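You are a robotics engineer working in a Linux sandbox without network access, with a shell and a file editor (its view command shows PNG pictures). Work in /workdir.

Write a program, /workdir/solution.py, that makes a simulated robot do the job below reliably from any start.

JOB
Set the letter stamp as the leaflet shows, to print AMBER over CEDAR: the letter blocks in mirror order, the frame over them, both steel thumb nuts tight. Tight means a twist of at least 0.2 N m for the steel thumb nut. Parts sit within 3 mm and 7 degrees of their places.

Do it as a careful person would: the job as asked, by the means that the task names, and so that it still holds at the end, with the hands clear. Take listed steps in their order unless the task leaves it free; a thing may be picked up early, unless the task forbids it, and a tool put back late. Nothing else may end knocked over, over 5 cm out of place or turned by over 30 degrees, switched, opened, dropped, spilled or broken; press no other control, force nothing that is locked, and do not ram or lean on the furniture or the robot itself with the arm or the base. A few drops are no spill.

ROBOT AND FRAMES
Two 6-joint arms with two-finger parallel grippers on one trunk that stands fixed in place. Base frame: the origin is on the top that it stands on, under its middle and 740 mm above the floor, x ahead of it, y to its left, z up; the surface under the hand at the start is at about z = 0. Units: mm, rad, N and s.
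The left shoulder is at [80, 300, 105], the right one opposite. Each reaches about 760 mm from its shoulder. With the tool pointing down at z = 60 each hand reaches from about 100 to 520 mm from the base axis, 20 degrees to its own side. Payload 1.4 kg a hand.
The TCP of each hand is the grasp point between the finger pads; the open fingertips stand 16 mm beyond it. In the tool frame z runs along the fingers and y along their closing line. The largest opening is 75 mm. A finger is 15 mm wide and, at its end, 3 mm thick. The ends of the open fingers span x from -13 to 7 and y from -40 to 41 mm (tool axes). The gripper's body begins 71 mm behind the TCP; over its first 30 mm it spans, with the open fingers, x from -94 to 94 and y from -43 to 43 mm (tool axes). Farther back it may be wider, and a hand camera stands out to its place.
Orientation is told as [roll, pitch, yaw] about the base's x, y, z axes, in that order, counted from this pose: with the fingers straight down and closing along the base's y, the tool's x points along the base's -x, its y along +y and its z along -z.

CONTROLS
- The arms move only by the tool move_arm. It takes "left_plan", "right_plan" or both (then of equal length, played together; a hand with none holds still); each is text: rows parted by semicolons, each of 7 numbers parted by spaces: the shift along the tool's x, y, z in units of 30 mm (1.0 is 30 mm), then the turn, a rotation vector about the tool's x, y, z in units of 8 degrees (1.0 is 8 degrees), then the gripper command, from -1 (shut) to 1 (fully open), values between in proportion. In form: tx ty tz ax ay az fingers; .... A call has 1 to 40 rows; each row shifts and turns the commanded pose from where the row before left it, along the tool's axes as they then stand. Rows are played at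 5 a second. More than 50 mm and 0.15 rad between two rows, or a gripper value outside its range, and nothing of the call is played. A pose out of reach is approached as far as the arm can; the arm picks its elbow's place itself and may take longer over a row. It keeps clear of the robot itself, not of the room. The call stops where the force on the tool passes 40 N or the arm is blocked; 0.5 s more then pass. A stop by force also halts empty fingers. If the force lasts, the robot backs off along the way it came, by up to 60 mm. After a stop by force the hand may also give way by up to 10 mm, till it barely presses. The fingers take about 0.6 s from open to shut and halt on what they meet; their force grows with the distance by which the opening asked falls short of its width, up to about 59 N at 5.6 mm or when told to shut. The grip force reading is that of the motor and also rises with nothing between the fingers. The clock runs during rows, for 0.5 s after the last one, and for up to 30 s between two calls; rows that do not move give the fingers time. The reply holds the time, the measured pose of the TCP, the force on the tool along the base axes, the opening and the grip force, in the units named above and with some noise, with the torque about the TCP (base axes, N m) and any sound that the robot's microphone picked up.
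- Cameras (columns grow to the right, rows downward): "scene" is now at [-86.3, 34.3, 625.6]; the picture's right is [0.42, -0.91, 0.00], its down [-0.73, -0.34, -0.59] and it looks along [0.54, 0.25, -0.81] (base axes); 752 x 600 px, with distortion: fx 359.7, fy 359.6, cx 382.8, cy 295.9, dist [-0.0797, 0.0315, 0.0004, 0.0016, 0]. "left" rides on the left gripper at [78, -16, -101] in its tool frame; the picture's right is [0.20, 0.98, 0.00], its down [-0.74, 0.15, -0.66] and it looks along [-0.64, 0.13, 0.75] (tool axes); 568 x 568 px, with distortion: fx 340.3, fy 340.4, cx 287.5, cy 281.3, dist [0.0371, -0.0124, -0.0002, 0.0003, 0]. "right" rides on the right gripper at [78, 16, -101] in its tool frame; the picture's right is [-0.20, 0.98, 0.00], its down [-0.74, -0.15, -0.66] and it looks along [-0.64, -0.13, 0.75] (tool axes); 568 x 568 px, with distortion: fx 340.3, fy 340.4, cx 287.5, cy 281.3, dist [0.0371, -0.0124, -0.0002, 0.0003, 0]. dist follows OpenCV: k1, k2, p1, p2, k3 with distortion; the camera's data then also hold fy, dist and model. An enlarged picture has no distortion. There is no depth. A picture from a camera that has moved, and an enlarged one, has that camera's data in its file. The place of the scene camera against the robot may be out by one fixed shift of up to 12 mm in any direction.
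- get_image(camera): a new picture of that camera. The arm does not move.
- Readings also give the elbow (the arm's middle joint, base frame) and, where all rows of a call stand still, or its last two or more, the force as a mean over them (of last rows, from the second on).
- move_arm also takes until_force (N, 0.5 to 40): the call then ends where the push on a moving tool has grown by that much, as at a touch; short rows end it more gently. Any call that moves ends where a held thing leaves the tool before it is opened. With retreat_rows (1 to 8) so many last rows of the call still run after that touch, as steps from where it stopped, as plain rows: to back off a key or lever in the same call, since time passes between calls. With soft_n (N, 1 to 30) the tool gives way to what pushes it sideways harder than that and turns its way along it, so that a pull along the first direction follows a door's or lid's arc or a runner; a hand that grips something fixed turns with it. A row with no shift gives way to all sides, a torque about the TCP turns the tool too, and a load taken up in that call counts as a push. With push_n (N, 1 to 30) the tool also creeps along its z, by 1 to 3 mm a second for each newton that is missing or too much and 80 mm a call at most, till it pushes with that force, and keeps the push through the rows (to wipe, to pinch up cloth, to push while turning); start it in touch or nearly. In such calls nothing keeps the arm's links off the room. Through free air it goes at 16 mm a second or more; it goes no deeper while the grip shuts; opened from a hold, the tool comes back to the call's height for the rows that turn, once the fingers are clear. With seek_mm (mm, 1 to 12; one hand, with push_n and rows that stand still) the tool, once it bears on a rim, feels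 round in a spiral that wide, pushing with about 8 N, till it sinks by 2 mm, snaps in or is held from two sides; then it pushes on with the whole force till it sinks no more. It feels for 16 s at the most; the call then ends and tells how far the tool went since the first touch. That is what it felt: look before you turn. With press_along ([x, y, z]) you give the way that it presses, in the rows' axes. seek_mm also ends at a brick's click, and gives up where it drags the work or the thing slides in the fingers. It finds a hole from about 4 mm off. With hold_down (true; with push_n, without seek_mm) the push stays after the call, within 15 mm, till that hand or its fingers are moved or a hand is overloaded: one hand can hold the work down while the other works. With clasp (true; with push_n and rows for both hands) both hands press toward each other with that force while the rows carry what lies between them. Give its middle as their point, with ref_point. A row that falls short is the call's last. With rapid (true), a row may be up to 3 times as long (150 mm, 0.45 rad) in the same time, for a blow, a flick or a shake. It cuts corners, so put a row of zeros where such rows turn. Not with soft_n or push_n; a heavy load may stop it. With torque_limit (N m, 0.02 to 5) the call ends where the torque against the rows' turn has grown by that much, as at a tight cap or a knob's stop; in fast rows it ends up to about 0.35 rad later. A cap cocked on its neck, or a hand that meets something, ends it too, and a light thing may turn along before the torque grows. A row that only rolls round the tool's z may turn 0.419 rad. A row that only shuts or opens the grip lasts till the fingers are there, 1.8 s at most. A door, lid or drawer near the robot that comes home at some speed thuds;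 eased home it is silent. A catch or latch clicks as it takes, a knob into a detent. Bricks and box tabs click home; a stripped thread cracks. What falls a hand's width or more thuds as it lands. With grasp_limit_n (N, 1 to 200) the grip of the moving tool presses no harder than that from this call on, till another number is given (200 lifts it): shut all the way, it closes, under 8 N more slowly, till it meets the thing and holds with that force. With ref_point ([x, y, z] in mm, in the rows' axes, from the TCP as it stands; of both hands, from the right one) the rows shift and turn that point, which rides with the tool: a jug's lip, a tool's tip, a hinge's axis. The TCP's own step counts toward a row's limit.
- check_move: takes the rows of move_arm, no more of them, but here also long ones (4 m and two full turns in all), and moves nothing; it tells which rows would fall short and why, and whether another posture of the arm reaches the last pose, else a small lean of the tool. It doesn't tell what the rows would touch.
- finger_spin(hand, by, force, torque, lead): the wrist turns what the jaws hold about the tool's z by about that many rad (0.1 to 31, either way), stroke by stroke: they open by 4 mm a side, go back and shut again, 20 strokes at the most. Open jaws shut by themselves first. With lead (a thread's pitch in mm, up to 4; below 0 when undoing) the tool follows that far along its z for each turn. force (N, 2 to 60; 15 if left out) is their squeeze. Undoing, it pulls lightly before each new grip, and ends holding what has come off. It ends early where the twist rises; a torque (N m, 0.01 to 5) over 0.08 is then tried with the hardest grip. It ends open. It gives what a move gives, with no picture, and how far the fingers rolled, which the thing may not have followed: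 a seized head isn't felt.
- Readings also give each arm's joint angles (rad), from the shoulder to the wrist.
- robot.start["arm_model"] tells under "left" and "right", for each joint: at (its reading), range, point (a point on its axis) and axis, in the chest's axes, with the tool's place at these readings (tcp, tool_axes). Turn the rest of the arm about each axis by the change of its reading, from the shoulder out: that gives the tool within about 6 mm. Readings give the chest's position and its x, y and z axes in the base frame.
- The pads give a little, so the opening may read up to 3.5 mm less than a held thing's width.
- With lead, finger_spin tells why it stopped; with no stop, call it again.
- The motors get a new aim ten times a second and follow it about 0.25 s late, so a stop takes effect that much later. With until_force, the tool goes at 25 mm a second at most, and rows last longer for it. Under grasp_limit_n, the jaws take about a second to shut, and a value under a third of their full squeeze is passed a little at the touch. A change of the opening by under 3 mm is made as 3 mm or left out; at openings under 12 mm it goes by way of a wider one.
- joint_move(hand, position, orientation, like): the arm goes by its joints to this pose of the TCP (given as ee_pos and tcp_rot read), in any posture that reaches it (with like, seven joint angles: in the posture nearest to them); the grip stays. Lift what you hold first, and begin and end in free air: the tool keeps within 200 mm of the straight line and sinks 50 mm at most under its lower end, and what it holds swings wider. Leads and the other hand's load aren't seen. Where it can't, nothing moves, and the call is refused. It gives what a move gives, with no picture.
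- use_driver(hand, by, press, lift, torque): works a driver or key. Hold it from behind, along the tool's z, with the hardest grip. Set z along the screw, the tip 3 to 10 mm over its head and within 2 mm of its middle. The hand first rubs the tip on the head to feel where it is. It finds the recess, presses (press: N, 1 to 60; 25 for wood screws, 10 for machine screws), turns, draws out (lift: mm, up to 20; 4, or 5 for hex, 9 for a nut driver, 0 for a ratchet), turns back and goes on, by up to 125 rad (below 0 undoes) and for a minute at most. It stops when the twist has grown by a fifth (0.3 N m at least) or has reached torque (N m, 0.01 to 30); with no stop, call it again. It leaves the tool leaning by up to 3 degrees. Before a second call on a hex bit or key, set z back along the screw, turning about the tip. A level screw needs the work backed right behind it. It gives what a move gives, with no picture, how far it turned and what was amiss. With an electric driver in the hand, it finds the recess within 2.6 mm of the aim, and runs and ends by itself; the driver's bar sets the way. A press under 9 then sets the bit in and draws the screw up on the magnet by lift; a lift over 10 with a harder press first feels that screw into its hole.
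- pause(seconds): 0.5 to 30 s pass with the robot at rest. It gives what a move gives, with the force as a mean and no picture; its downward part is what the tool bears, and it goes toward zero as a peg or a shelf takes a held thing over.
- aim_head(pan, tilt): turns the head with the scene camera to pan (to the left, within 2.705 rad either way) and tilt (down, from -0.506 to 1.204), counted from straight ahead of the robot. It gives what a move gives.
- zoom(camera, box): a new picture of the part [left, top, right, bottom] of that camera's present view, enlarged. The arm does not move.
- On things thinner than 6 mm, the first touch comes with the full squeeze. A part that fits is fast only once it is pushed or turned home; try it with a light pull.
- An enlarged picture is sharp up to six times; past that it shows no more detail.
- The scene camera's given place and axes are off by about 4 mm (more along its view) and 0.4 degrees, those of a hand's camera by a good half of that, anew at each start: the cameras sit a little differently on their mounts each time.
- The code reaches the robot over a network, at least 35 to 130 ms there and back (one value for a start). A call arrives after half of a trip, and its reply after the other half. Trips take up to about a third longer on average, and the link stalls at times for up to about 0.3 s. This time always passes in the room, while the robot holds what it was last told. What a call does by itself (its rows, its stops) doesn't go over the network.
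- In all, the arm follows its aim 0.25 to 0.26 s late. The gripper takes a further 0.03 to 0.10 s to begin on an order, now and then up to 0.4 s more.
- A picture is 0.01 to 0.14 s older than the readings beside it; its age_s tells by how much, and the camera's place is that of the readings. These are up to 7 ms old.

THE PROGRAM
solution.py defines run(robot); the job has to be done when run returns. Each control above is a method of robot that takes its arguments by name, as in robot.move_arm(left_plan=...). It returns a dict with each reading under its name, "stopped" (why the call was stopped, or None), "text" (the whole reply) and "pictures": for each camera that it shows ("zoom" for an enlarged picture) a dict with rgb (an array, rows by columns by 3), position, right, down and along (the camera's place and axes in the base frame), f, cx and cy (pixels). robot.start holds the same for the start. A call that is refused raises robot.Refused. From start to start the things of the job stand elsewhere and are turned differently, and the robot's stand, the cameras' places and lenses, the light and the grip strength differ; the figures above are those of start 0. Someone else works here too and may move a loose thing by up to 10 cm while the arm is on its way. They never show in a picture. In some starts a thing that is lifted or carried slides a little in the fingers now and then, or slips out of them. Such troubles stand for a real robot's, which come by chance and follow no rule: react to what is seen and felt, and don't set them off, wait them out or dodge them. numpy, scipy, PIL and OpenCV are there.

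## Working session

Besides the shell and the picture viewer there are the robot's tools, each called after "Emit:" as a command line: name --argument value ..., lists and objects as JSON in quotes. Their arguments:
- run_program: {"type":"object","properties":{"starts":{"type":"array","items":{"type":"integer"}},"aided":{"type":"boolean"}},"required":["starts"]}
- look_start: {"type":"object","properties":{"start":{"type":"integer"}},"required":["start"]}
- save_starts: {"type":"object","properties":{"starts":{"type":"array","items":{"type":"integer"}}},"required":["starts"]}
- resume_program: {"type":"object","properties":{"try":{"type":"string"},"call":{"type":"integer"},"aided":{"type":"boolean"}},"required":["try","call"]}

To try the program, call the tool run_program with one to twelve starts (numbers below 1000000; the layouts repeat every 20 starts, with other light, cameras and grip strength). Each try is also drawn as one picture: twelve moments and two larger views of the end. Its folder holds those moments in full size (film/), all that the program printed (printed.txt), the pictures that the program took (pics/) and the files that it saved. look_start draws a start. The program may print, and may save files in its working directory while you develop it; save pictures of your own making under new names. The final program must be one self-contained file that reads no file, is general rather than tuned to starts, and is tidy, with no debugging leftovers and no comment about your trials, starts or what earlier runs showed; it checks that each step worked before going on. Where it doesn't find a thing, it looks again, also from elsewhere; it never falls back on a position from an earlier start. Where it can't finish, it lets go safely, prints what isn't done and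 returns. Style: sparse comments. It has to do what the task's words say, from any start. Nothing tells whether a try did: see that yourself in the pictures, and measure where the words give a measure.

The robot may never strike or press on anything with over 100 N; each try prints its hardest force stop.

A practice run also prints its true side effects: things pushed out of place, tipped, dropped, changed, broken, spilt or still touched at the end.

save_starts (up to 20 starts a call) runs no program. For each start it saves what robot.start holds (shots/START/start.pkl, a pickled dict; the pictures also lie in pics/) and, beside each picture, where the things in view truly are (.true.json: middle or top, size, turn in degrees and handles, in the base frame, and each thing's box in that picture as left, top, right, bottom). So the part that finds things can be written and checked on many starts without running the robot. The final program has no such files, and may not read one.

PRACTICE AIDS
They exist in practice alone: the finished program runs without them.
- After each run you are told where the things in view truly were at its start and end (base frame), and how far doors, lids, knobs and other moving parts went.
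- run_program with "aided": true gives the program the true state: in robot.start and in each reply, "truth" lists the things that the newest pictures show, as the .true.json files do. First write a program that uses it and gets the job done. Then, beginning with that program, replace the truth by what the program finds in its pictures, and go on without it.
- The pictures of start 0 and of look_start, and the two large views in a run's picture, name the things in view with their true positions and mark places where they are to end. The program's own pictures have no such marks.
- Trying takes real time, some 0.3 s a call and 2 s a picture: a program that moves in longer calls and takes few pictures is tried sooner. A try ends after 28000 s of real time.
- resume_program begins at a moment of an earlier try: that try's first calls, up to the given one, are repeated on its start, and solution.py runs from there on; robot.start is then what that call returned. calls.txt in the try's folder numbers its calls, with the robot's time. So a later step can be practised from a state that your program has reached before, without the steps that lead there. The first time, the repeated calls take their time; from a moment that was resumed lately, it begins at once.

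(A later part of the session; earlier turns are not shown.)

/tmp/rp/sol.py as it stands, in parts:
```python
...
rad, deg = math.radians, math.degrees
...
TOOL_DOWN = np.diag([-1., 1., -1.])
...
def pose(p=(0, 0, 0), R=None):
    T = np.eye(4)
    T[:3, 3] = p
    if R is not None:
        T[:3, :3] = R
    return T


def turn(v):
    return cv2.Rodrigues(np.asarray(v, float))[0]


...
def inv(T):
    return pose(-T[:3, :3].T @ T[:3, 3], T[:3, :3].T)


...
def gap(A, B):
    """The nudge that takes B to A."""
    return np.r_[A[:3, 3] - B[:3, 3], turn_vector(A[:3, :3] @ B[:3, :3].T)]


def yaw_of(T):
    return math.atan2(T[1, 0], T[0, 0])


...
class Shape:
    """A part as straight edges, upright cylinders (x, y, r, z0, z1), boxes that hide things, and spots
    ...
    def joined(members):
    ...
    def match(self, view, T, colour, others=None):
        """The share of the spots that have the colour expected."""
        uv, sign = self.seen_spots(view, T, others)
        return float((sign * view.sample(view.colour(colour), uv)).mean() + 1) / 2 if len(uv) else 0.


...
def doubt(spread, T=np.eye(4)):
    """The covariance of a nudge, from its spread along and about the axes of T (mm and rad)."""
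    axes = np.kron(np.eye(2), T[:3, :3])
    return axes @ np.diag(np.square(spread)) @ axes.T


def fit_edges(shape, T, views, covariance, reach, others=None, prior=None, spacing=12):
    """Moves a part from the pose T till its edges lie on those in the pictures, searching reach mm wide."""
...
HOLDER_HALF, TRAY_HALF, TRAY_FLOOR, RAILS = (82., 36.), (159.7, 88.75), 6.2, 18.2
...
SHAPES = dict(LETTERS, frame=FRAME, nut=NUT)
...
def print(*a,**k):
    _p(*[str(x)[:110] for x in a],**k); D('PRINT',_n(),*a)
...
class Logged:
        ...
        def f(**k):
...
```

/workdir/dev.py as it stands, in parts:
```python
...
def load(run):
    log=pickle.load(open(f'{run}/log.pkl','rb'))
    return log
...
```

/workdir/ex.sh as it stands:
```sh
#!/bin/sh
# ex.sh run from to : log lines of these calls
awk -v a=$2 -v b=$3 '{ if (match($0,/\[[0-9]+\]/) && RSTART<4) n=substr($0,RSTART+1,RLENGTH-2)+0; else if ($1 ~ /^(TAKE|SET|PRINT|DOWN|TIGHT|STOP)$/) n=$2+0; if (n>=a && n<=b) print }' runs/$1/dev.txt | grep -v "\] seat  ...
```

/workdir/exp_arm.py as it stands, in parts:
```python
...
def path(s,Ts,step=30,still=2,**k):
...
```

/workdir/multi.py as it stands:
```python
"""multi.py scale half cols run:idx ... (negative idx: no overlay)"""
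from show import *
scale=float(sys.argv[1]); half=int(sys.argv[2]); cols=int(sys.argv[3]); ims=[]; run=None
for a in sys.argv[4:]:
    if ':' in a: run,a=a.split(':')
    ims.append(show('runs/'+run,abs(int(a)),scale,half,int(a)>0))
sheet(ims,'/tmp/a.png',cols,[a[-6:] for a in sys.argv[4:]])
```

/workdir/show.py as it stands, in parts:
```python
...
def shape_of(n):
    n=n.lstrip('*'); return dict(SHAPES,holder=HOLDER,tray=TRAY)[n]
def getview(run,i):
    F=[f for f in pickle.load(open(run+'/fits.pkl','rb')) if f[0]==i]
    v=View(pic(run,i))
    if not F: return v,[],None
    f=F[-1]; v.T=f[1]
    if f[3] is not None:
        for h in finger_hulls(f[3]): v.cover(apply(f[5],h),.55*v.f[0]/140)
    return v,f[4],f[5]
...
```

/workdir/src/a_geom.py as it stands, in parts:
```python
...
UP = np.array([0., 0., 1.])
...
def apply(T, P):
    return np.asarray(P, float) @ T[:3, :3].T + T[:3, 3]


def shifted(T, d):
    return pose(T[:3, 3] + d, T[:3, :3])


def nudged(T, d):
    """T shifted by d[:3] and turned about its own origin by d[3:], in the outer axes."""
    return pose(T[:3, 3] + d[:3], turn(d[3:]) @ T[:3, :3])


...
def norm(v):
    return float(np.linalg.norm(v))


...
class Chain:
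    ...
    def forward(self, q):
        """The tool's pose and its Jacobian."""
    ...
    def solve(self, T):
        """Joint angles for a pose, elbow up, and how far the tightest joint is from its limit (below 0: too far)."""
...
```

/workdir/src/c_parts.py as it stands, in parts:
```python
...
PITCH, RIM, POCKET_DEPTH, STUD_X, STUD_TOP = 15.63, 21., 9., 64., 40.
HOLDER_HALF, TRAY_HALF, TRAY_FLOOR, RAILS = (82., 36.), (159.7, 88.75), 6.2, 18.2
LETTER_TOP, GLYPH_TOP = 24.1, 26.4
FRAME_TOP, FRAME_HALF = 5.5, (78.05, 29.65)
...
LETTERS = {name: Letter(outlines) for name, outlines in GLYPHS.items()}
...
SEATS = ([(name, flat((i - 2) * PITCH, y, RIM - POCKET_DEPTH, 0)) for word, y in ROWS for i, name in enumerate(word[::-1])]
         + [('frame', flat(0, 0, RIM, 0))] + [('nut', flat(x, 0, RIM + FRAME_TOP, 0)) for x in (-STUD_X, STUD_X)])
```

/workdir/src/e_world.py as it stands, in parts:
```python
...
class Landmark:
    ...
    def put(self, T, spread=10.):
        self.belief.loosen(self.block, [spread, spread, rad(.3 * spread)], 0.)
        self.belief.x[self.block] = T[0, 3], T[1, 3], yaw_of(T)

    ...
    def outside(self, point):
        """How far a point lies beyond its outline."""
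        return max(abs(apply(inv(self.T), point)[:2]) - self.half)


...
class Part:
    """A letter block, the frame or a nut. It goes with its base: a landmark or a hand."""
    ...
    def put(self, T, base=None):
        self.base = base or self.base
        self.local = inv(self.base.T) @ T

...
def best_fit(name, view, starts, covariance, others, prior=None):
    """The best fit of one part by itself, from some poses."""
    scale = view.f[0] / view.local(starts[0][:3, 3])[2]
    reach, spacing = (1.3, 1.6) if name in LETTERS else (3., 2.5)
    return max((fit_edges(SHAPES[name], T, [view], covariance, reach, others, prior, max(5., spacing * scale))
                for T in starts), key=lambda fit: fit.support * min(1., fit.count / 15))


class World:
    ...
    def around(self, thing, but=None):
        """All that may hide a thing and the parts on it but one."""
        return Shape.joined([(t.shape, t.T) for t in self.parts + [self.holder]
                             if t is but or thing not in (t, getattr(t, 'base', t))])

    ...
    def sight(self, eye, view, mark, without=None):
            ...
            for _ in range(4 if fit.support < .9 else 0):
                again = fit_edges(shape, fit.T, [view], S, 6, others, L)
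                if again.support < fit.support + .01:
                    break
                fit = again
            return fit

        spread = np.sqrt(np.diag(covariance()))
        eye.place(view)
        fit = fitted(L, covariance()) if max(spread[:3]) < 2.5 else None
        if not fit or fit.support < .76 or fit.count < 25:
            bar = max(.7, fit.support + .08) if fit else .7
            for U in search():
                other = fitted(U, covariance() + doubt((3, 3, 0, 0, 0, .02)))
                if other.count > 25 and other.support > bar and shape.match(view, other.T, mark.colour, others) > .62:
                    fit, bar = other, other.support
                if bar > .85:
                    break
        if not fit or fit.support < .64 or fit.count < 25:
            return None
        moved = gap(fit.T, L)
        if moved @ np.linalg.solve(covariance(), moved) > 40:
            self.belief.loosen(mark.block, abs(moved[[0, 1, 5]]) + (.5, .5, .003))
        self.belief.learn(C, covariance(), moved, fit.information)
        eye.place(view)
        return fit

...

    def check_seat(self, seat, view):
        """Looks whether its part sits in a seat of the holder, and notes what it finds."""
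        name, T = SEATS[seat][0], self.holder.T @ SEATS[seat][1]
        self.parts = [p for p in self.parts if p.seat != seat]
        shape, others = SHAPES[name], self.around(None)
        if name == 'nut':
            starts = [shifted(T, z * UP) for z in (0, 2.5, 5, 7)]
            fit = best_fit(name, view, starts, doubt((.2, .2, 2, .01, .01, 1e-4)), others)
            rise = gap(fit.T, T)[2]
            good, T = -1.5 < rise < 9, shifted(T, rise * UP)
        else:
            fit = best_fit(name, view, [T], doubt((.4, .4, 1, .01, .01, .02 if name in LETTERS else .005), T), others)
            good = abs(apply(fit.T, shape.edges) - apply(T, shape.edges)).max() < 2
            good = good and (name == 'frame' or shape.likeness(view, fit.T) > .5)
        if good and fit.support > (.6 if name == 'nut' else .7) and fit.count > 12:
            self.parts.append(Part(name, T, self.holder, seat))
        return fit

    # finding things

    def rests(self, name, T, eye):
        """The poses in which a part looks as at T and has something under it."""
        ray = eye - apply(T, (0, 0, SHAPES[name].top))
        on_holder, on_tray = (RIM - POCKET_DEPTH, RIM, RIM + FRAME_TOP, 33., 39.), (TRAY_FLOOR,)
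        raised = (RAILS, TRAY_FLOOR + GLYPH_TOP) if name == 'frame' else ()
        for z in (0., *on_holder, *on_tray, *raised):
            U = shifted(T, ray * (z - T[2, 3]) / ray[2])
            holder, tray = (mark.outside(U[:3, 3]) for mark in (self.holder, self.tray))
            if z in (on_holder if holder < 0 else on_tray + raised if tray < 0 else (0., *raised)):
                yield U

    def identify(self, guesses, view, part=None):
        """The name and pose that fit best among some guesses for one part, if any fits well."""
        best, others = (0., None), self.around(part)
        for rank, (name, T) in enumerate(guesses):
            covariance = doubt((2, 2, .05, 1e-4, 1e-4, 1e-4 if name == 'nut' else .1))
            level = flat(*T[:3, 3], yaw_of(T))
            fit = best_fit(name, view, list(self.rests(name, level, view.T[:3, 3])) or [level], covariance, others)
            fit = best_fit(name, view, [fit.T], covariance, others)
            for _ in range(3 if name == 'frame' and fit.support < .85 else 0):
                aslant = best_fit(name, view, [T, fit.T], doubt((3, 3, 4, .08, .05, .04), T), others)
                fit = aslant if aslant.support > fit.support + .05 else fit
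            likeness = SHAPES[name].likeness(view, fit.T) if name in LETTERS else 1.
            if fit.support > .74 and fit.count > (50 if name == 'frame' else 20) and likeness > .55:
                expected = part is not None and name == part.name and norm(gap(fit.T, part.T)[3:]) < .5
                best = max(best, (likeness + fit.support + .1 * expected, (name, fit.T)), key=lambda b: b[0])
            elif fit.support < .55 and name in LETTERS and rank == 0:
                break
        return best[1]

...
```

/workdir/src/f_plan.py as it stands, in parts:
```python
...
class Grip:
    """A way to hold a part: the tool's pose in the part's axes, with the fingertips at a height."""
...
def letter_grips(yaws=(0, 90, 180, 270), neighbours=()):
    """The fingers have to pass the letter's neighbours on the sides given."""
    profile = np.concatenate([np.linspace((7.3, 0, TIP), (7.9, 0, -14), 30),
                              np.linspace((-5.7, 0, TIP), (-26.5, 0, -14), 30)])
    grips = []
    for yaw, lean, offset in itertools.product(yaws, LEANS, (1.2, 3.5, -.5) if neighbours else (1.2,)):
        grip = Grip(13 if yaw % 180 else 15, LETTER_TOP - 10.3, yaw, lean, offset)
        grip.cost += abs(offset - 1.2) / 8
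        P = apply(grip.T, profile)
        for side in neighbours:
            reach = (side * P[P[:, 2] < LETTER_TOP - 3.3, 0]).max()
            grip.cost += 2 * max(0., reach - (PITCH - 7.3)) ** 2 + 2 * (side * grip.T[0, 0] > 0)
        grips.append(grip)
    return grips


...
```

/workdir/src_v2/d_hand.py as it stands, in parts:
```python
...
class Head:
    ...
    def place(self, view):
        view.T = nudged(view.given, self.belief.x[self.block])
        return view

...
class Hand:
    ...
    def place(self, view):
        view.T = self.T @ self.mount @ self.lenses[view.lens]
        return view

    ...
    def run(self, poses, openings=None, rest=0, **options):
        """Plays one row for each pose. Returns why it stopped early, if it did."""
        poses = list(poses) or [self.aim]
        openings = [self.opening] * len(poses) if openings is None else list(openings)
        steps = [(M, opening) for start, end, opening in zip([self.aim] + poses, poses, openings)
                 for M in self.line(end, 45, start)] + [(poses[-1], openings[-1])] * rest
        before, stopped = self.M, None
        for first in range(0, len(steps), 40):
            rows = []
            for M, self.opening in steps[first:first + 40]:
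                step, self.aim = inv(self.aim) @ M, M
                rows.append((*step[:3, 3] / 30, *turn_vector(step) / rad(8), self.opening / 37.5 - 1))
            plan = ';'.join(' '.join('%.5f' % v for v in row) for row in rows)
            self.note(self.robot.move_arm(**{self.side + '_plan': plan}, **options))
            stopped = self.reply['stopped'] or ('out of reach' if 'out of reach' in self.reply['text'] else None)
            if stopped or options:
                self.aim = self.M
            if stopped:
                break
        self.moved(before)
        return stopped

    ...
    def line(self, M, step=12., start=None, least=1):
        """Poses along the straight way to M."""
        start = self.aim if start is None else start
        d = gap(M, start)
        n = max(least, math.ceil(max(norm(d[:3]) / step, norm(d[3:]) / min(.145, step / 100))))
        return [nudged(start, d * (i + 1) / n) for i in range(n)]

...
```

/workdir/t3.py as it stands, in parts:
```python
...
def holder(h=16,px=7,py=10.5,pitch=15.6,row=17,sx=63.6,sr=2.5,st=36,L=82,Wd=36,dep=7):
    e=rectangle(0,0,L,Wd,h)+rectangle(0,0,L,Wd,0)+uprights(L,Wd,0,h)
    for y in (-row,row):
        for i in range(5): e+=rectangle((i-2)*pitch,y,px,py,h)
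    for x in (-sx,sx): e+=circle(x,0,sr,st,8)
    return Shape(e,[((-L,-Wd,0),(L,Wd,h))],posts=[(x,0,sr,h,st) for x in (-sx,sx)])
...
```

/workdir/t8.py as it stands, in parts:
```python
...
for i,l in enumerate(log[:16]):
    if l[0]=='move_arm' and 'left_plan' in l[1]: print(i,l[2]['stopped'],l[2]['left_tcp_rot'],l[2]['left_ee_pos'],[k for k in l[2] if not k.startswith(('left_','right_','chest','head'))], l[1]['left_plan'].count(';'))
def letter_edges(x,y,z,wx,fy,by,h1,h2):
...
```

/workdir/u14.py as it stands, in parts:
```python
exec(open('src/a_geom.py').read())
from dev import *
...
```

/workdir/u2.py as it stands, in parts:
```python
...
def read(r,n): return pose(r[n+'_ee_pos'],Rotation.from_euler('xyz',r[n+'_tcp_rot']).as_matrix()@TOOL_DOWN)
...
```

```bash
cd /workdir && cat > w15.py <<'E'
from show import *
run='runs/'+sys.argv[1]; side=sys.argv[2]; a,b=int(sys.argv[3]),int(sys.argv[4])
log=load(run); F={f[0]:f for f in pickle.load(open(run+'/fits.pkl','rb'))}
for i in range(a,b):
    n,k,r=log[i]
    if n=='move_arm':
        rows=np.array([[float(x) for x in q.split()] for q in k[side+'_plan'].split(';')])
        R=Rotation.from_euler('xyz',r[side+'_tcp_rot']).as_matrix()@TOOL_DOWN
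        prev=[l for l in log[:i] if side+'_ee_pos' in l[2]][-1][2]
        R0=Rotation.from_euler('xyz',prev[side+'_tcp_rot']).as_matrix()@TOOL_DOWN
        T=pose((0,0,0),R0); first=None
        for q in rows:
            T=T@pose(q[:3]*30,turn(q[3:6]*rad(8))); first=T[:3,3] if first is None else first
        print(i,len(rows),'TL' if 'torque_limit' in k else '  ','1st',first.round(1),'sum',T[:3,3].round(1),'M',np.round(r[side+'_ee_pos'],1),np.round(np.degrees(r[side+'_tcp_rot']),1),'F',np.round(r[side+'_wrist_force']),'w',r[side+'_width'])
    elif i in F:
        H=dict(F[i][4])['holder']; print(i,'   holder',H[:2,3].round(1),round(deg(yaw_of(H)),1),'T',F[i][5][:3,3].round(1))
E
python w15.py 025_start30 right 704 737 | sed 's/  */ /g; s/\[ /[/g'
```

```text
704 7 1st [0. 0. 0.] sum [0. 0. 0.] M [226. -67.4 53.5] [2.5 -0.2 110.8] F [0. -3. -0.] w 24.7
705 23 TL 1st [2.1 -0.1 4.6] sum [2.6 3.5 6.1] M [227. -63.9 54.7] [-2. 1.6 -52.4] F [0. 4. -10.] w 24.7
706 2 1st [0. 0. 0.] sum [0. 0. 0.] M [227.9 -63.5 56.9] [-1.6 1.7 -52.4] F [1. 1. -3.] w 33.8
707 27 1st [-0.3 0.9 2.3] sum [-0.5 -2.9 0.3] M [229.2 -65.1 58.3] [1.9 -1.2 111.2] F [-1. 1. 0.] w 33.8
708 holder [180.9 -10.2] -44.9 T [227.7 -51.9 58.5]
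709 5 1st [-0.4 -0.9 -1.4] sum [-1.5 -3.4 -5.8] M [227.8 -68.9 53.4] [2.2 -0.9 110.8] F [0. 1. 1.] w 33.8
710 holder [180.9 -10.2] -44.9 T [226.5 -55.9 53.5]
711 7 1st [0. 0. 0.] sum [0. 0. 0.] M [227.7 -68.7 53.2] [2.2 -0.9 110.6] F [1. 1. 3.] w 24.3
712 23 TL 1st [3. 1.6 3.9] sum [3.5 5.2 5.5] M [228.3 -65.7 54.4] [-1.8 2.1 -52.6] F [1. 4. -10.] w 24.3
713 2 1st [0. 0. 0.] sum [0. 0. 0.] M [230.2 -64. 57. ] [-1.3 2.1 -52.5] F [1. 1. -1.] w 34.2
714 27 1st [-1.2 2.1 2.1] sum [-1.5 -1.7 0. ] M [228.4 -65.9 58.2] [1.7 -1.3 110.8] F [-2. -2. -0.] w 34.2
715 holder [181.2 -10.5] -45.0 T [226.7 -52.3 58.5]
716 5 1st [-0.1 -0.8 -1.6] sum [-0.3 -3.4 -6.3] M [227.6 -69.2 52.1] [2.3 -0.8 110.6] F [0. 1. -0.] w 34.2
717 holder [181.1 -10.5] -45.0 T [226.5 -55.9 52.2]
718 7 1st [0. 0. 0.] sum [0. 0. 0.] M [227.7 -69.1 52.3] [2.3 -0.8 110.6] F [0. 1. 2.] w 24.7
719 23 TL 1st [1.4 1.8 4.5] sum [2. 5.4 6.1] M [228.7 -67. 53.8] [-1.6 1.7 -52.5] F [-0. 4. -11.] w 24.7
720 2 1st [0. 0. 0.] sum [0. 0. 0.] M [230. -65.2 56.4] [-1.2 2. -53. ] F [1. -0. -1.] w 33.8
721 27 1st [-1.3 3.1 2.3] sum [-1.7 -0.7 0.3] M [228.6 -64. 58.4] [1.7 -1.7 110.8] F [-1. -2. -0.] w 33.8
722 holder [181.4 -10.9] -45.1 T [226.7 -49.7 58.7]
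723 6 1st [-0. -1.3 -1.4] sum [-0.2 -6.3 -6.9] M [228.1 -70.3 52.2] [2.5 -0.7 110.1] F [1. 1. 1.] w 33.8
724 holder [181.4 -10.9] -45.1 T [226.9 -56.1 52.3]
725 7 1st [0. 0. 0.] sum [0. 0. 0.] M [228.2 -70.7 52. ] [2.6 -0.7 110. ] F [-1. -2. -0.] w 24.3
726 23 TL 1st [1.6 3.8 4.6] sum [2.2 7.4 6.2] M [229.5 -67. 53.2] [-1.7 1.8 -53.1] F [1. 1. -9.] w 24.3
727 2 1st [0. 0. 0.] sum [0. 0. 0.] M [230.4 -65.3 56.4] [-0.9 1.9 -53.1] F [0. -1. -1.] w 34.2
728 27 1st [-2. 2.6 2.2] sum [-2.4 -1.2 0.2] M [227.9 -64. 57.5] [1.3 -2.1 111. ] F [-1. -3. 0.] w 34.2
729 holder [181.7 -11.2] -45.2 T [224.9 -49.7 57.8]
730 6 1st [0.4 -1.3 -1.3] sum [1.9 -6.7 -6.7] M [229. -69.9 50.8] [2.2 -0.7 110.2] F [-2. -2. -0.] w 34.2
731 holder [181.6 -11.2] -45.2 T [227. -55.9 51.2]
732 7 1st [0. 0. 0.] sum [0. 0. 0.] M [229.2 -70.2 51. ] [2.3 -0.8 110. ] F [2. 2. 1.] w 24.7
733 23 TL 1st [0.3 4.3 4.7] sum [0.9 7.9 6.4] M [231. -68.5 52. ] [-1.1 1.1 -53.2] F [-0. 0. -11.] w 24.7
734 2 1st [0. 0. 0.] sum [0. 0. 0.] M [230.3 -64.8 54.8] [-0.4 2.4 -53.3] F [0. 1. -1.] w 34.6
735 27 1st [-3.1 3.7 3.2] sum [-3.5 -0.1 1.1] M [227.5 -62.7 58. ] [1.7 -2.9 111.6] F [-2. -1. -0.] w 34.6
736 holder [181.6 -11.1] -45.2 T [228. -51.8 58.5]
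```

```bash
cd /workdir && python - <<'E'
from dev import *
import collections,re
log=load('runs/025_start28'); print(log[24][2]['text'][-420:]); print(log[24][1]['left_plan'].count(';')+1)
seen=collections.Counter()
for run in glob.glob('runs/*'):
    if not os.path.exists(run+'/log.pkl'): continue
    for n,k,r in load(run):
        if r.get('stopped'): seen[re.sub(r'\d+|left|right','',r['stopped'])]+=1
for k,v in seen.items(): print(v,k)
E
./ex.sh 025_start28 8 35 | grep -v gather
```

```text
0.1, -0.262]
right_wrist_force: [0.6, 0.2, 0.0]
right_torque: [0.01, 0.0, 0.01]
right_width: 74.9
right_gripper_force: 0.1
right_joint angles: [-0.265, -0.187, 0.0, 1.824, 1.405, 1.567, -0.003]
right_elbow: [32.0, -292.0, 364.0]
left joints allow a turn about the tool's z of: [4.538, 0.0]
chest position: [0.1, -0.1, 105.0]
chest axes: [[1.0, 0.0, 0.0], [0.0, 1.0, 0.0], [0.0, 0.0, 1.0]]
head pan, tilt: [-0.002, 1.002]
10
8 stopped in row  ( hand): the torque grew by the amount asked; the commanded pose is now the measured one
1 the arm has no room for the strokes
2 the jaws are shut, and hold nothing
2 stopped in row  ( hand): the force on the tool passed its limit at  N (the readings are from after the stop); the commanded pose is now the measured one
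1 stopped in row  ( hand): the held thing  the tool; the commanded pose is now the measured one
 [8] sight head tray [0.74, -3.69, -2.43, -0.06, -0.03, -0.38]), 0.98, 215) 0.3
 [9] sight head holder [0.83, 4.46, 0.35, -0.08, 0.07, 2.17]), 0.87, 415) 0.4
 [9] orient True 92.102042590142
 survey frame(423.0,206.4,18.2,87) A(368.9,275.7,6.2,-93) A(366.4,233.7,6.2,-93) L(322.4,236.3,6.2,-93) K(324.9,278.2,6.2,-93) C(3
TAKE 11 R left lean 7
 [13] sight left tray [-5.35, -15.53, 1.73, -1.8 , -2.27, 0.29]), 0.92, 462) 1.2
 [15] sight left tray [1. , -1.1 , -0.24, -0.03, -0.25, -0.03]), 0.92, 355) 0.1
 [15] find R [0.25 -0.23 0. 0. 0. -0.43] 0.8
 [17] sight left tray [-0.33, -0.9 , 0.06, 0.01, -0.08, -0.15]), 0.93, 378) 0.1
 [17] find R [-0.11 -0.12 -0. -0. 0. -0.58] 0.7
 [17] settled [0. -0.76 0.22 -0.21 0.08 -0.8 ]
 [19] grip 14.2 True
 [20] sight left tray [0.17, 0.24, 0.53, 0.04, -0.11, 0.05]), 0.91, 295) 0.1
 [21] in_hand R standing [0.15 0.18 -0.22 0.06 0.04 -0.09] 0.94 60
 STOP 24 None clock: 63.0 | left_ee_pos: [196.8, 174.6, 78.7] | left_tcp_rot: [-0.086, 0.168, 1.606] | left_wrist_force: [-0.8, 1.
PRINT 24 Looking again: the left hand stopped: out of reach
 [31] sight head tray [0.09, -0.01, -0.1 , 0.03, 0. , 0.03]), 0.99, 231) 0.2
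 [32] sight head holder [0.12, -0.01, -0.17, -0.01, -0.01, 0. ]), 0.86, 459) 0.3
 survey R(245.9,355.7,137.4,16) frame(414.3,206.7,18.2,87) A(360.1,276.0,6.2,-93) A(357.6,234.0,6.2,-93) K(316.1,278.4,6.2,-93) L(
DOWN 34 R slid 0.0
```

```bash
cd /workdir && python - <<'E'
from dev import *
log=load('runs/025_start28'); t=log[24][2]['text']
print([l for l in t.split('\n') if not l.startswith(('left_','right_','chest','head','clock'))])
for i in (22,23,24): print(log[i][0],log[i][2].get('left_joint angles'))
print(log[24][1])
E
./ex.sh 025_start28 35 50 | grep -E "TAKE|DOWN|PRINT|SET"; grep -E "TAKE|DOWN" runs/025_start28/dev.txt | head -8
```

```text
['left hand out of reach, approached as far as the arm can: row 2 (row 2: joint 6 at its end (1 is at the shoulder); short by 1.0 mm and 0.07 rad)', "left joints allow a turn about the tool's z of: [4.538, 0.0]"]
move_arm [0.841, 0.367, 0.0, 1.738, 1.073, 1.667, -0.792]
move_arm [0.412, -0.663, 0.0, 2.508, 1.101, 1.431, 2.028]
move_arm [0.429, -0.607, 0.0, 2.473, 1.124, 1.461, 2.051]
{'left_plan': '-0.05397 -0.03931 0.02627 -0.20421 -0.38431 -0.11347 -1.00000;-0.05188 -0.04092 0.02797 -0.20421 -0.38431 -0.11347 -1.00000;0.00000 0.00000 0.00000 -0.00000 0.00000 0.00000 -1.00000;0.03312 0.02837 -0.01967 -0.03579 0.07513 0.06295 -1.00000;0.03357 0.02817 -0.01918 -0.03579 0.07513 0.06295 -1.00000;0.03402 0.02797 -0.01868 -0.03579 0.07513 0.06295 -1.00000;0.00000 0.00000 0.00000 -0.00000 -0.00000 0.00000 -1.00000;-0.02811 0.00875 0.19782 0.00000 0.00000 0.00000 -1.00000;0.00000 0.00000 0.00000 0.00000 0.00000 0.00000 -1.00000;0.00000 0.00000 0.00000 0.00000 0.00000 0.00000 -1.00000'}
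TAKE 42 R left lean 14
TAKE 11 R left lean 7
DOWN 34 R slid 0.0
TAKE 42 R left lean 14
TAKE 80 E left lean 14
DOWN 88 E slid 0.0
TAKE 96 E left lean 7
TAKE 121 B left lean 7
TAKE 142 M left lean 0
```

```bash
cd /workdir && python multi.py 1.25 0 2 025_start29:590 604 && echo ok
```

```text
ok
```

View /tmp/a.png

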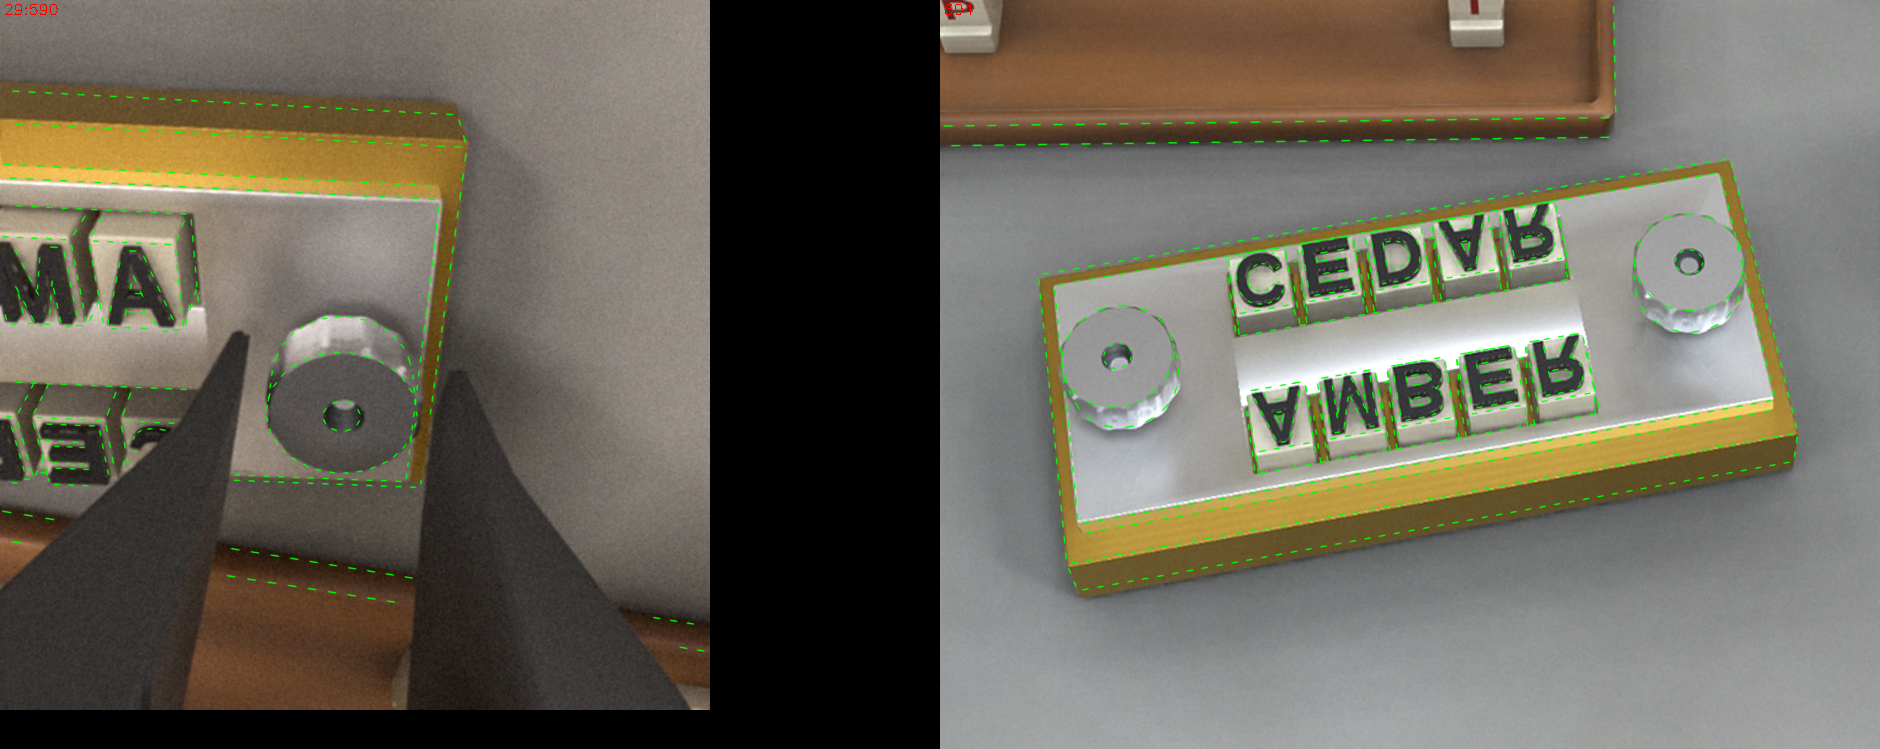

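```bash
cd /workdir && cat > w16.py <<'E'
from show import *
U6=np.array([1,1,1,57.3,57.3,57.3])
for a in sys.argv[1:]:
    run,i,mk=a.split(':'); i=int(i)
    v,parts,T=getview('runs/'+run,i); L=dict(parts)[mk]; sh=shape_of(mk); half=HOLDER_HALF if mk=='holder' else TRAY_HALF
    mem=[[n,inv(L)@U] for n,U in parts if n not in('holder','tray') and max(abs((inv(L)@U)[:2,3])-half)<0 and U[2,3]<45]
    S=doubt((1,1,1,.005,.005,.005))
    def grp(): return Shape.joined([(sh,np.eye(4))]+[(SHAPES[n],U) for n,U in mem])
    f=fit_edges(grp(),L,[v],S,4.5,None,L)
    oth=Shape.joined([(SHAPES[n],f.T@U) for n,U in mem])
    own=fit_edges(sh,f.T,[v],S,2.,oth,L)
    print(a,'group %.2f %d own %.2f %d'%(f.support,f.count,own.support,own.count),gap(own.T,f.T)*U6,'colour %.2f'%grp().match(v,f.T,'brass' if mk=='holder' else 'wood'))
    for rep in range(2):
        out=''
        for m in mem:
            n,U=m; o=Shape.joined([(SHAPES[k],own.T@W) for k,W in mem if W is not U]+([(sh,own.T)] if mk=='holder' else []))
            g=best_fit(n,v,[own.T@U],doubt((.6,.6,.02,1e-4,1e-4,1e-4 if n=='nut' else .01)),o)
            if g.count>15 and g.support>.7: m[1]=inv(own.T)@g.T; out+=' %s(%.1f %.1f %.2f)'%(n,*gap(m[1],U)[:2],g.support)
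        own=fit_edges(grp(),own.T,[v],S,4.5,None,L); print('   ->%.2f'%own.support,out if rep==0 else '')
E
python w16.py 025_start29:590:holder 025_start29:595:holder 025_start29:604:holder 025_start29:610:holder 025_start30:724:holder 025_start31:102:tray 025_start31:45:tray
```

```text
025_start29:590:holder group 0.67 343 own 0.70 91 [-0.65 -0.08 -0.5  -0.06 -0.02  0.13] colour 1.00
   ->0.79  M(-0.5 -0.4 0.90) A(-0.1 -0.1 0.92) D(-0.3 -0.2 0.97) E(-0.2 -0.7 0.96) C(-0.2 -0.3 0.89) frame(0.7 -1.0 0.92)
   ->0.81 
025_start29:595:holder group 0.64 363 own 0.73 88 [-1.17 -0.29  0.24  0.06  0.58  0.33] colour 1.00
   ->0.83  M(0.3 0.1 0.92) A(0.6 0.3 0.92) D(0.1 0.2 0.90) E(0.1 -0.2 0.94) C(0.1 0.1 0.94) frame(0.6 -0.7 0.97)
   ->0.84 
025_start29:604:holder group 0.74 725 own 0.77 250 [-0.32 -0.15 -0.19 -0.07 -0.5   0.03] colour 0.94
   ->0.89  R(-0.2 -0.3 0.97) E(-0.3 -0.3 1.00) B(0.0 -0.4 1.00) M(-0.2 -0.1 0.99) A(0.1 0.0 0.99) R(0.4 -0.2 0.92) A(-0.2 -0.2 0.91) D(-0.1 0.0 0.96) E(0.0 -0.4 0.97) C(0.0 -0.1 0.96) frame(0.3 -0.9 0.98) nut(-0.2 -0.4 0.86) nut(0.3 -0.5 0.83)
   ->0.89 
025_start29:610:holder group 0.64 421 own 0.90 95 [-0.88 -0.71  0.46 -0.    0.21  0.25] colour 1.00
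   ->0.87  B(0.8 -0.1 0.95) M(0.5 0.1 0.96) A(0.7 0.3 0.97) D(0.6 0.4 0.98) E(0.5 -0.1 0.96) C(0.5 0.3 0.91) frame(0.8 -0.8 0.99)
   ->0.87 
025_start30:724:holder group 0.77 368 own 0.75 130 [ 0.41 -0.06 -0.63  0.02 -0.26 -0.1 ] colour 0.98
   ->0.82  E(0.4 0.6 0.72) B(-0.9 0.3 0.86) M(-1.0 0.3 0.92) A(-0.9 0.3 0.95) C(-0.5 -0.1 0.87) frame(-0.6 -0.2 0.93) nut(-0.4 0.6 0.76)
   ->0.82 
025_start31:102:tray group 0.70 542 own 0.99 60 [ 0.88 -0.24  0.7   0.01  0.15 -0.19] colour 0.98
   ->0.71  L(0.3 -1.1 0.88) A(-0.1 -1.0 0.83) C(-0.4 -1.1 0.89) A(-0.5 -1.1 0.87) K(-0.0 -1.0 0.93) P(-0.1 -1.0 0.90) B(-0.3 -1.1 0.82) M(0.2 -1.2 0.87) nut(-0.7 -0.9 0.79) nut(-0.8 -0.8 0.87) D(-0.6 -1.1 0.87)
   ->0.69 
025_start31:45:tray group 0.85 379 own 1.00 56 [ 0.01 -0.24  0.48 -0.03  0.08 -0.09] colour 0.98
   ->0.87  C(-0.6 -0.1 0.96) P(-0.3 0.1 0.91) B(-0.3 0.1 0.94) M(0.1 0.3 0.98) nut(-0.6 -0.4 0.88) nut(-0.7 -0.4 0.88) D(-0.8 -0.1 0.89) T(-0.6 0.2 0.76) R(-0.5 0.0 0.92) E(-0.6 -0.1 0.87) R(-0.6 -0.1 0.90)
   ->0.88 
```

```bash
cd /workdir && ./ex.sh 025_start31 108 122;  ./ex.sh 025_start31 188 198 | grep -v -E "gather|survey"; grep -o " B([^)]*)" runs/025_start31/dev.txt | tr '\n' ' '; python multi.py 2 80 4 025_start31:112 115 118 120 194 196 && echo ok
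```

```text
 [108] in_hand B standing [-0.6 -0.2 -0.17 -0.02 0.09 -0.04] 0.86 69
DOWN 108 B slid 0.0
 [110] sight right tray [-0.01, -0.8 , 0.35, 0.25, -0.35, -0.1 ]), 0.65, 381) 0.7
 [111] in_hand B [0.26 -0.07 -0.16 -0.03 0.51 -0.03] 0.92 68
 [113] sight right tray [-0.25, 0.33, -0.48, 0.14, 0.3 , -0.06]), 0.68, 369) 0.5
TAKE 116 B right lean 21
 [118] sight right tray [1.46, 0.34, -0.36, 0.16, -0.19, 0.1 ]), 0.72, 432) 0.7
 [118] find B [1.11 0.7 0.01 -0. 0. 1.05] 0.7
 [120] sight right tray [0.21, -0.48, -0.19, 0.02, -0.01, -0.03]), 0.71, 434) 0.7
 [120] find B [-0.1 -0.04 -0. -0. -0. -0.5 ] 0.7
 [120] settled [0.1 0.14 -1.04 -0.17 -0.13 -0.57]
 [122] grip 18.7 False
PRINT 122 Looking again: the letter B was not gripped
TAKE 188 B right lean 21
 [190] sight right tray [0.24, -0.32, -1.23, 0.12, -0.11, 0.06]), 0.69, 424) 0.7
 [192] sight right tray [-0.01, 0.91, 0.07, 0.12, -0.04, 0.1 ]), 0.69, 426) 0.6
 [192] find B [0.02 0.61 0.01 -0. 0. 1.19] 0.8
 [194] sight right tray [0.02, 0.41, 0.33, 0.04, 0.03, 0.08]), 0.7, 438) 0.7
 [194] find B [0.1 0.17 0. -0. 0. -0.29] 0.6
 [196] sight right tray [0.3 , -0.72, -0.45, 0. , 0. , -0.09]), 0.7, 420) 0.7
 [196] find B [-0.03 -0.33 -0. 0. 0. 1.2 ] 0.8
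 [196] settled [-1.34 -0.49 -0.52 -0.1 0.05 1.28]
 [198] grip 18.7 False
PRINT 198 Looking again: the letter B was not gripped
 B(398.8,-29.8,6.2,-88)  B(396.1,-30.1,6.2,-88)  B(395.3,-30.5,6.2,-88)  B(393.5,-30.9,6.2,-146)  B(392.8,-29.9,6.2,-147)  B(393.0,-30.6,6.2,-147)  B(393.3,-31.0,6.2,-147)  B(394.3,-30.6,6.2,-145) Traceback (most recent call last):
  File "/workdir/multi.py", line 6, in <module>
    ims.append(show('runs/'+run,abs(int(a)),scale,half,int(a)>0))
               ~~~~^^^^^^^^^^^^^^^^^^^^^^^^^^^^^^^^^^^^^^^^^^^^^
  File "/workdir/show.py", line 16, in show
    v,parts,T=getview(run,i); v.rgb=pic(run,i)['rgb'].astype(np.float32)*gain
              ~~~~~~~^^^^^^^
  File "/workdir/show.py", line 9, in getview
    v=View(pic(run,i))
           ~~~^^^^^^^
  File "/workdir/dev.py", line 41, in pic
    p=dict(list(log[i][2]['pictures'].values())[0])
           ~~~~~~~~~~~~~~~~~~~~~~~~~~~~~~~~~~~~^^^
IndexError: list index out of range
```

```bash
cd /workdir && python multi.py 2.2 110 2 025_start31:120 -196 && python w15.py 025_start31 right 119 123 | sed 's/  */ /g; s/\[ /[/g'
```

```text
119 11 1st [-0. 0. 6.] sum [1.2 1.9 -0.1] M [389.2 -30.9 56.3] [1.3 -23.6 33.1] F [0. 0. 1.] w 26.6
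120 holder [240.6 80.5] -77.3 T [385.5 -34.6 52.6]
121 5 1st [0. -0. -5.] sum [0. -0.1 -20. ] M [388.8 -30.8 35.8] [1.3 -23.4 33.1] F [0. 1. 1.] w 26.6
122 8 1st [0. 0. 0.] sum [0. 0. 0.] M [389. -29.9 35.7] [1.2 -23.5 33.4] F [0. 1. 2.] w 18.7
```

View /tmp/a.png

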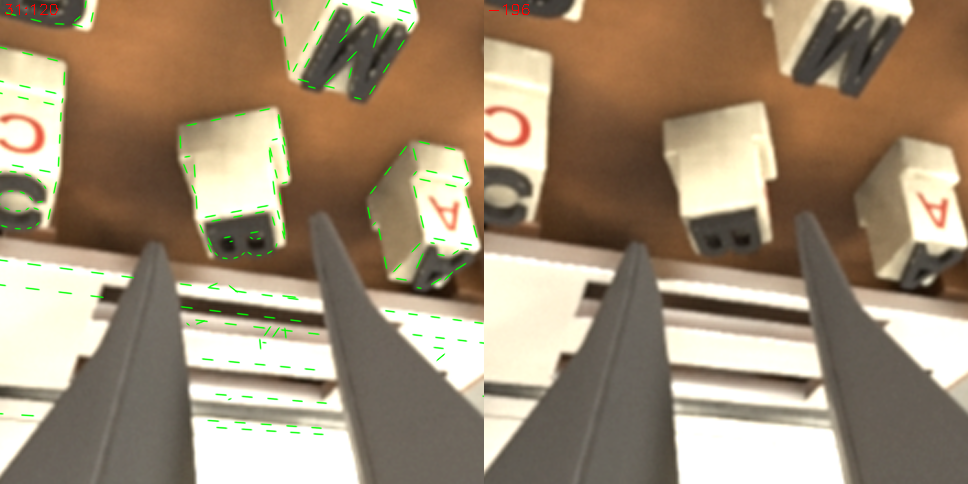

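```bash
cd /workdir && cp -r src src_v3 && python - <<'E'
from show import *
for run in ('025_start28','025_start29','025_start30'):
    F=pickle.load(open('runs/'+run+'/fits.pkl','rb'))
    d=dict(F[6][4]); print((inv(d['tray'])@d['frame'])[:3,3])
E
python - <<'E'
def edit(p,*pairs):
    s=open(p).read()
    for a,b in pairs:
        assert s.count(a)==1,(p,a,s.count(a))
        s=s.replace(a,b)
    open(p,'w').write(s)
def between(p,a,b):
    s=open(p).read(); return s[s.index(a):s.index(b)]
edit('src/d_hand.py',
("""        steps = [(M, opening) for start, end, opening in zip([self.aim] + poses, poses, openings)
                 for M in self.line(end, 45, start)] + [(poses[-1], openings[-1])] * rest
""","""        poses = [self.chain.nearest(M) for M in poses]
        steps = [(M, opening) for start, end, opening in zip([self.aim] + poses, poses, openings)
                 for M in self.line(end, 45, start)] + [(poses[-1], openings[-1])] * rest
"""),
("""            stopped = self.reply['stopped'] or ('out of reach' if 'out of reach' in self.reply['text'] else None)
            if stopped or options:
                self.aim = self.M
""","""            stopped, short = self.reply['stopped'], 'out of reach' in self.reply['text']
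            if short and norm(gap(self.M, self.aim) * (1, 1, 1, 100, 100, 100)) > 20:
                stopped = stopped or 'out of reach'
            if stopped or short:
                self.aim = self.M
"""))
s=open('src/a_geom.py').read().rstrip('\n')+'''

    def nearest(self, T):
        """T, or a pose near it if a joint would pass its limit."""
        q = self.solve(T)[0]
        within = np.clip(q, self.range[:, 0] + .012, self.range[:, 1] - .012)
        return nudged(T, self.forward(q)[1] @ (within - q)) if 0 < norm(within - q) < .2 else T
'''
open('src/a_geom.py','w').write(s)

p='src/e_world.py'
edit(p,
("""        if not fit or fit.support < .64 or fit.count < 25:
            return None
""","""        if not fit or fit.count < 25 or fit.support < (.55 if shape.match(view, fit.T, mark.colour, others) > .9 else .66):
            return None
"""),
("""        eye.place(view)
        return fit

    def in_hand(""","""        eye.place(view)
        if fit.support < .85:
            self.adjust([p for p in self.parts if p.base is mark and p is not without], view)
        return fit

    def adjust(self, parts, view):
        \"\"\"Parts have some play where they stand: lays each on the picture by itself.\"\"\"
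        for part in parts:
            covariance = doubt((.6, .6, .02, 1e-4, 1e-4, 1e-4 if part.name == 'nut' else .01))
            fit = best_fit(part.name, view, [part.T], covariance, self.around(part))
            if fit.count > 25 and fit.support > .85:
                part.put(fit.T)

    def in_hand("""),
(between(p,"    def check_seat(","    # finding things"),
'''    def check_seat(self, seat, view):
        """Looks whether its part sits in a seat of the holder, and notes what it finds.
        The frame and the nuts may still be some way up their studs."""
        name, T = SEATS[seat][0], self.holder.T @ SEATS[seat][1]
        self.parts = [p for p in self.parts if p.seat != seat]
        rises, spread, bar = {'nut': ((0, 2.5, 5, 7.5), (.2, .2, 2, .01, .01, 1e-4), .6),
                              'frame': ((0, 3, 6), (.5, .5, 1.5, .01, .01, .005), .7)
                              }.get(name, ((0,), (.4, .4, 1, .01, .01, .02), .85))
        shape = SHAPES[name]
        fit = best_fit(name, view, [shifted(T, z * UP) for z in rises], doubt(spread, T), self.around(None))
        rise = np.clip(gap(fit.T, T)[2], 0, rises[-1])
        T = shifted(T, rise * UP * (rise > 1.5))
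        if name in LETTERS and shape.likeness(view, fit.T) > .5:
            bar = .7
        if fit.support > bar and fit.count > 12 and abs(apply(fit.T, shape.edges) - apply(T, shape.edges)).max() < 2.5:
            self.parts.append(Part(name, T, self.holder, seat))
        return fit

'''),
(between(p,"    def rests(","    def identify("),
'''    def rests(self, name, T, eye):
        """The poses in which a part looks as at T and has something under it."""
        ray = eye - apply(T, (0, 0, SHAPES[name].top))
        on_holder = (RIM, RIM + FRAME_TOP, RIM - POCKET_DEPTH if name in LETTERS else STUD_TOP)
        for z in (0., TRAY_FLOOR, RAILS, *on_holder):
            U = shifted(T, ray * (z - T[2, 3]) / ray[2])
            if self.holder.outside(U[:3, 3]) < 0:
                levels = on_holder
            elif name == 'frame' and max(abs(apply(inv(self.tray.T), U[:3, 3])[:2] - RAILS_AT) - (45, 35)) < 0:
                levels = (RAILS,)
            else:
                levels = (TRAY_FLOOR,) if self.tray.outside(U[:3, 3]) < 0 else (0.,)
            if z in levels:
                yield U

'''),
("""            if fit.support > .74 and fit.count > (50 if name == 'frame' else 20) and likeness > .55:
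                expected = part is not None and name == part.name and norm(gap(fit.T, part.T)[3:]) < .5
""","""            expected = part is not None and name == part.name and norm(gap(fit.T, part.T)[3:]) < .5
            if expected and fit.support > .86:
                likeness = max(likeness, .75)
            if fit.support > .74 and fit.count > (50 if name == 'frame' else 20) and likeness > .55:
"""))
edit('src/c_parts.py',("HOLDER_HALF, TRAY_HALF, TRAY_FLOOR, RAILS = (82., 36.), (159.7, 88.75), 6.2, 18.2",
"HOLDER_HALF, TRAY_HALF, TRAY_FLOOR = (82., 36.), (159.7, 88.75), 6.2\nRAILS, RAILS_AT = 18.2, (-61., 50.)"))
edit('src/f_plan.py',
("grip = Grip(13 if yaw % 180 else 15, LETTER_TOP - 10.3, yaw, lean, offset)","grip = Grip(13 if yaw % 180 else 15, LETTER_TOP - 10.3 + abs(lean) / 14, yaw, lean, offset)"))
E
```

```text
[-60.18  47.32  18.21]
[-59.98  47.17  18.2 ]
[-59.92  47.09  18.2 ]
```

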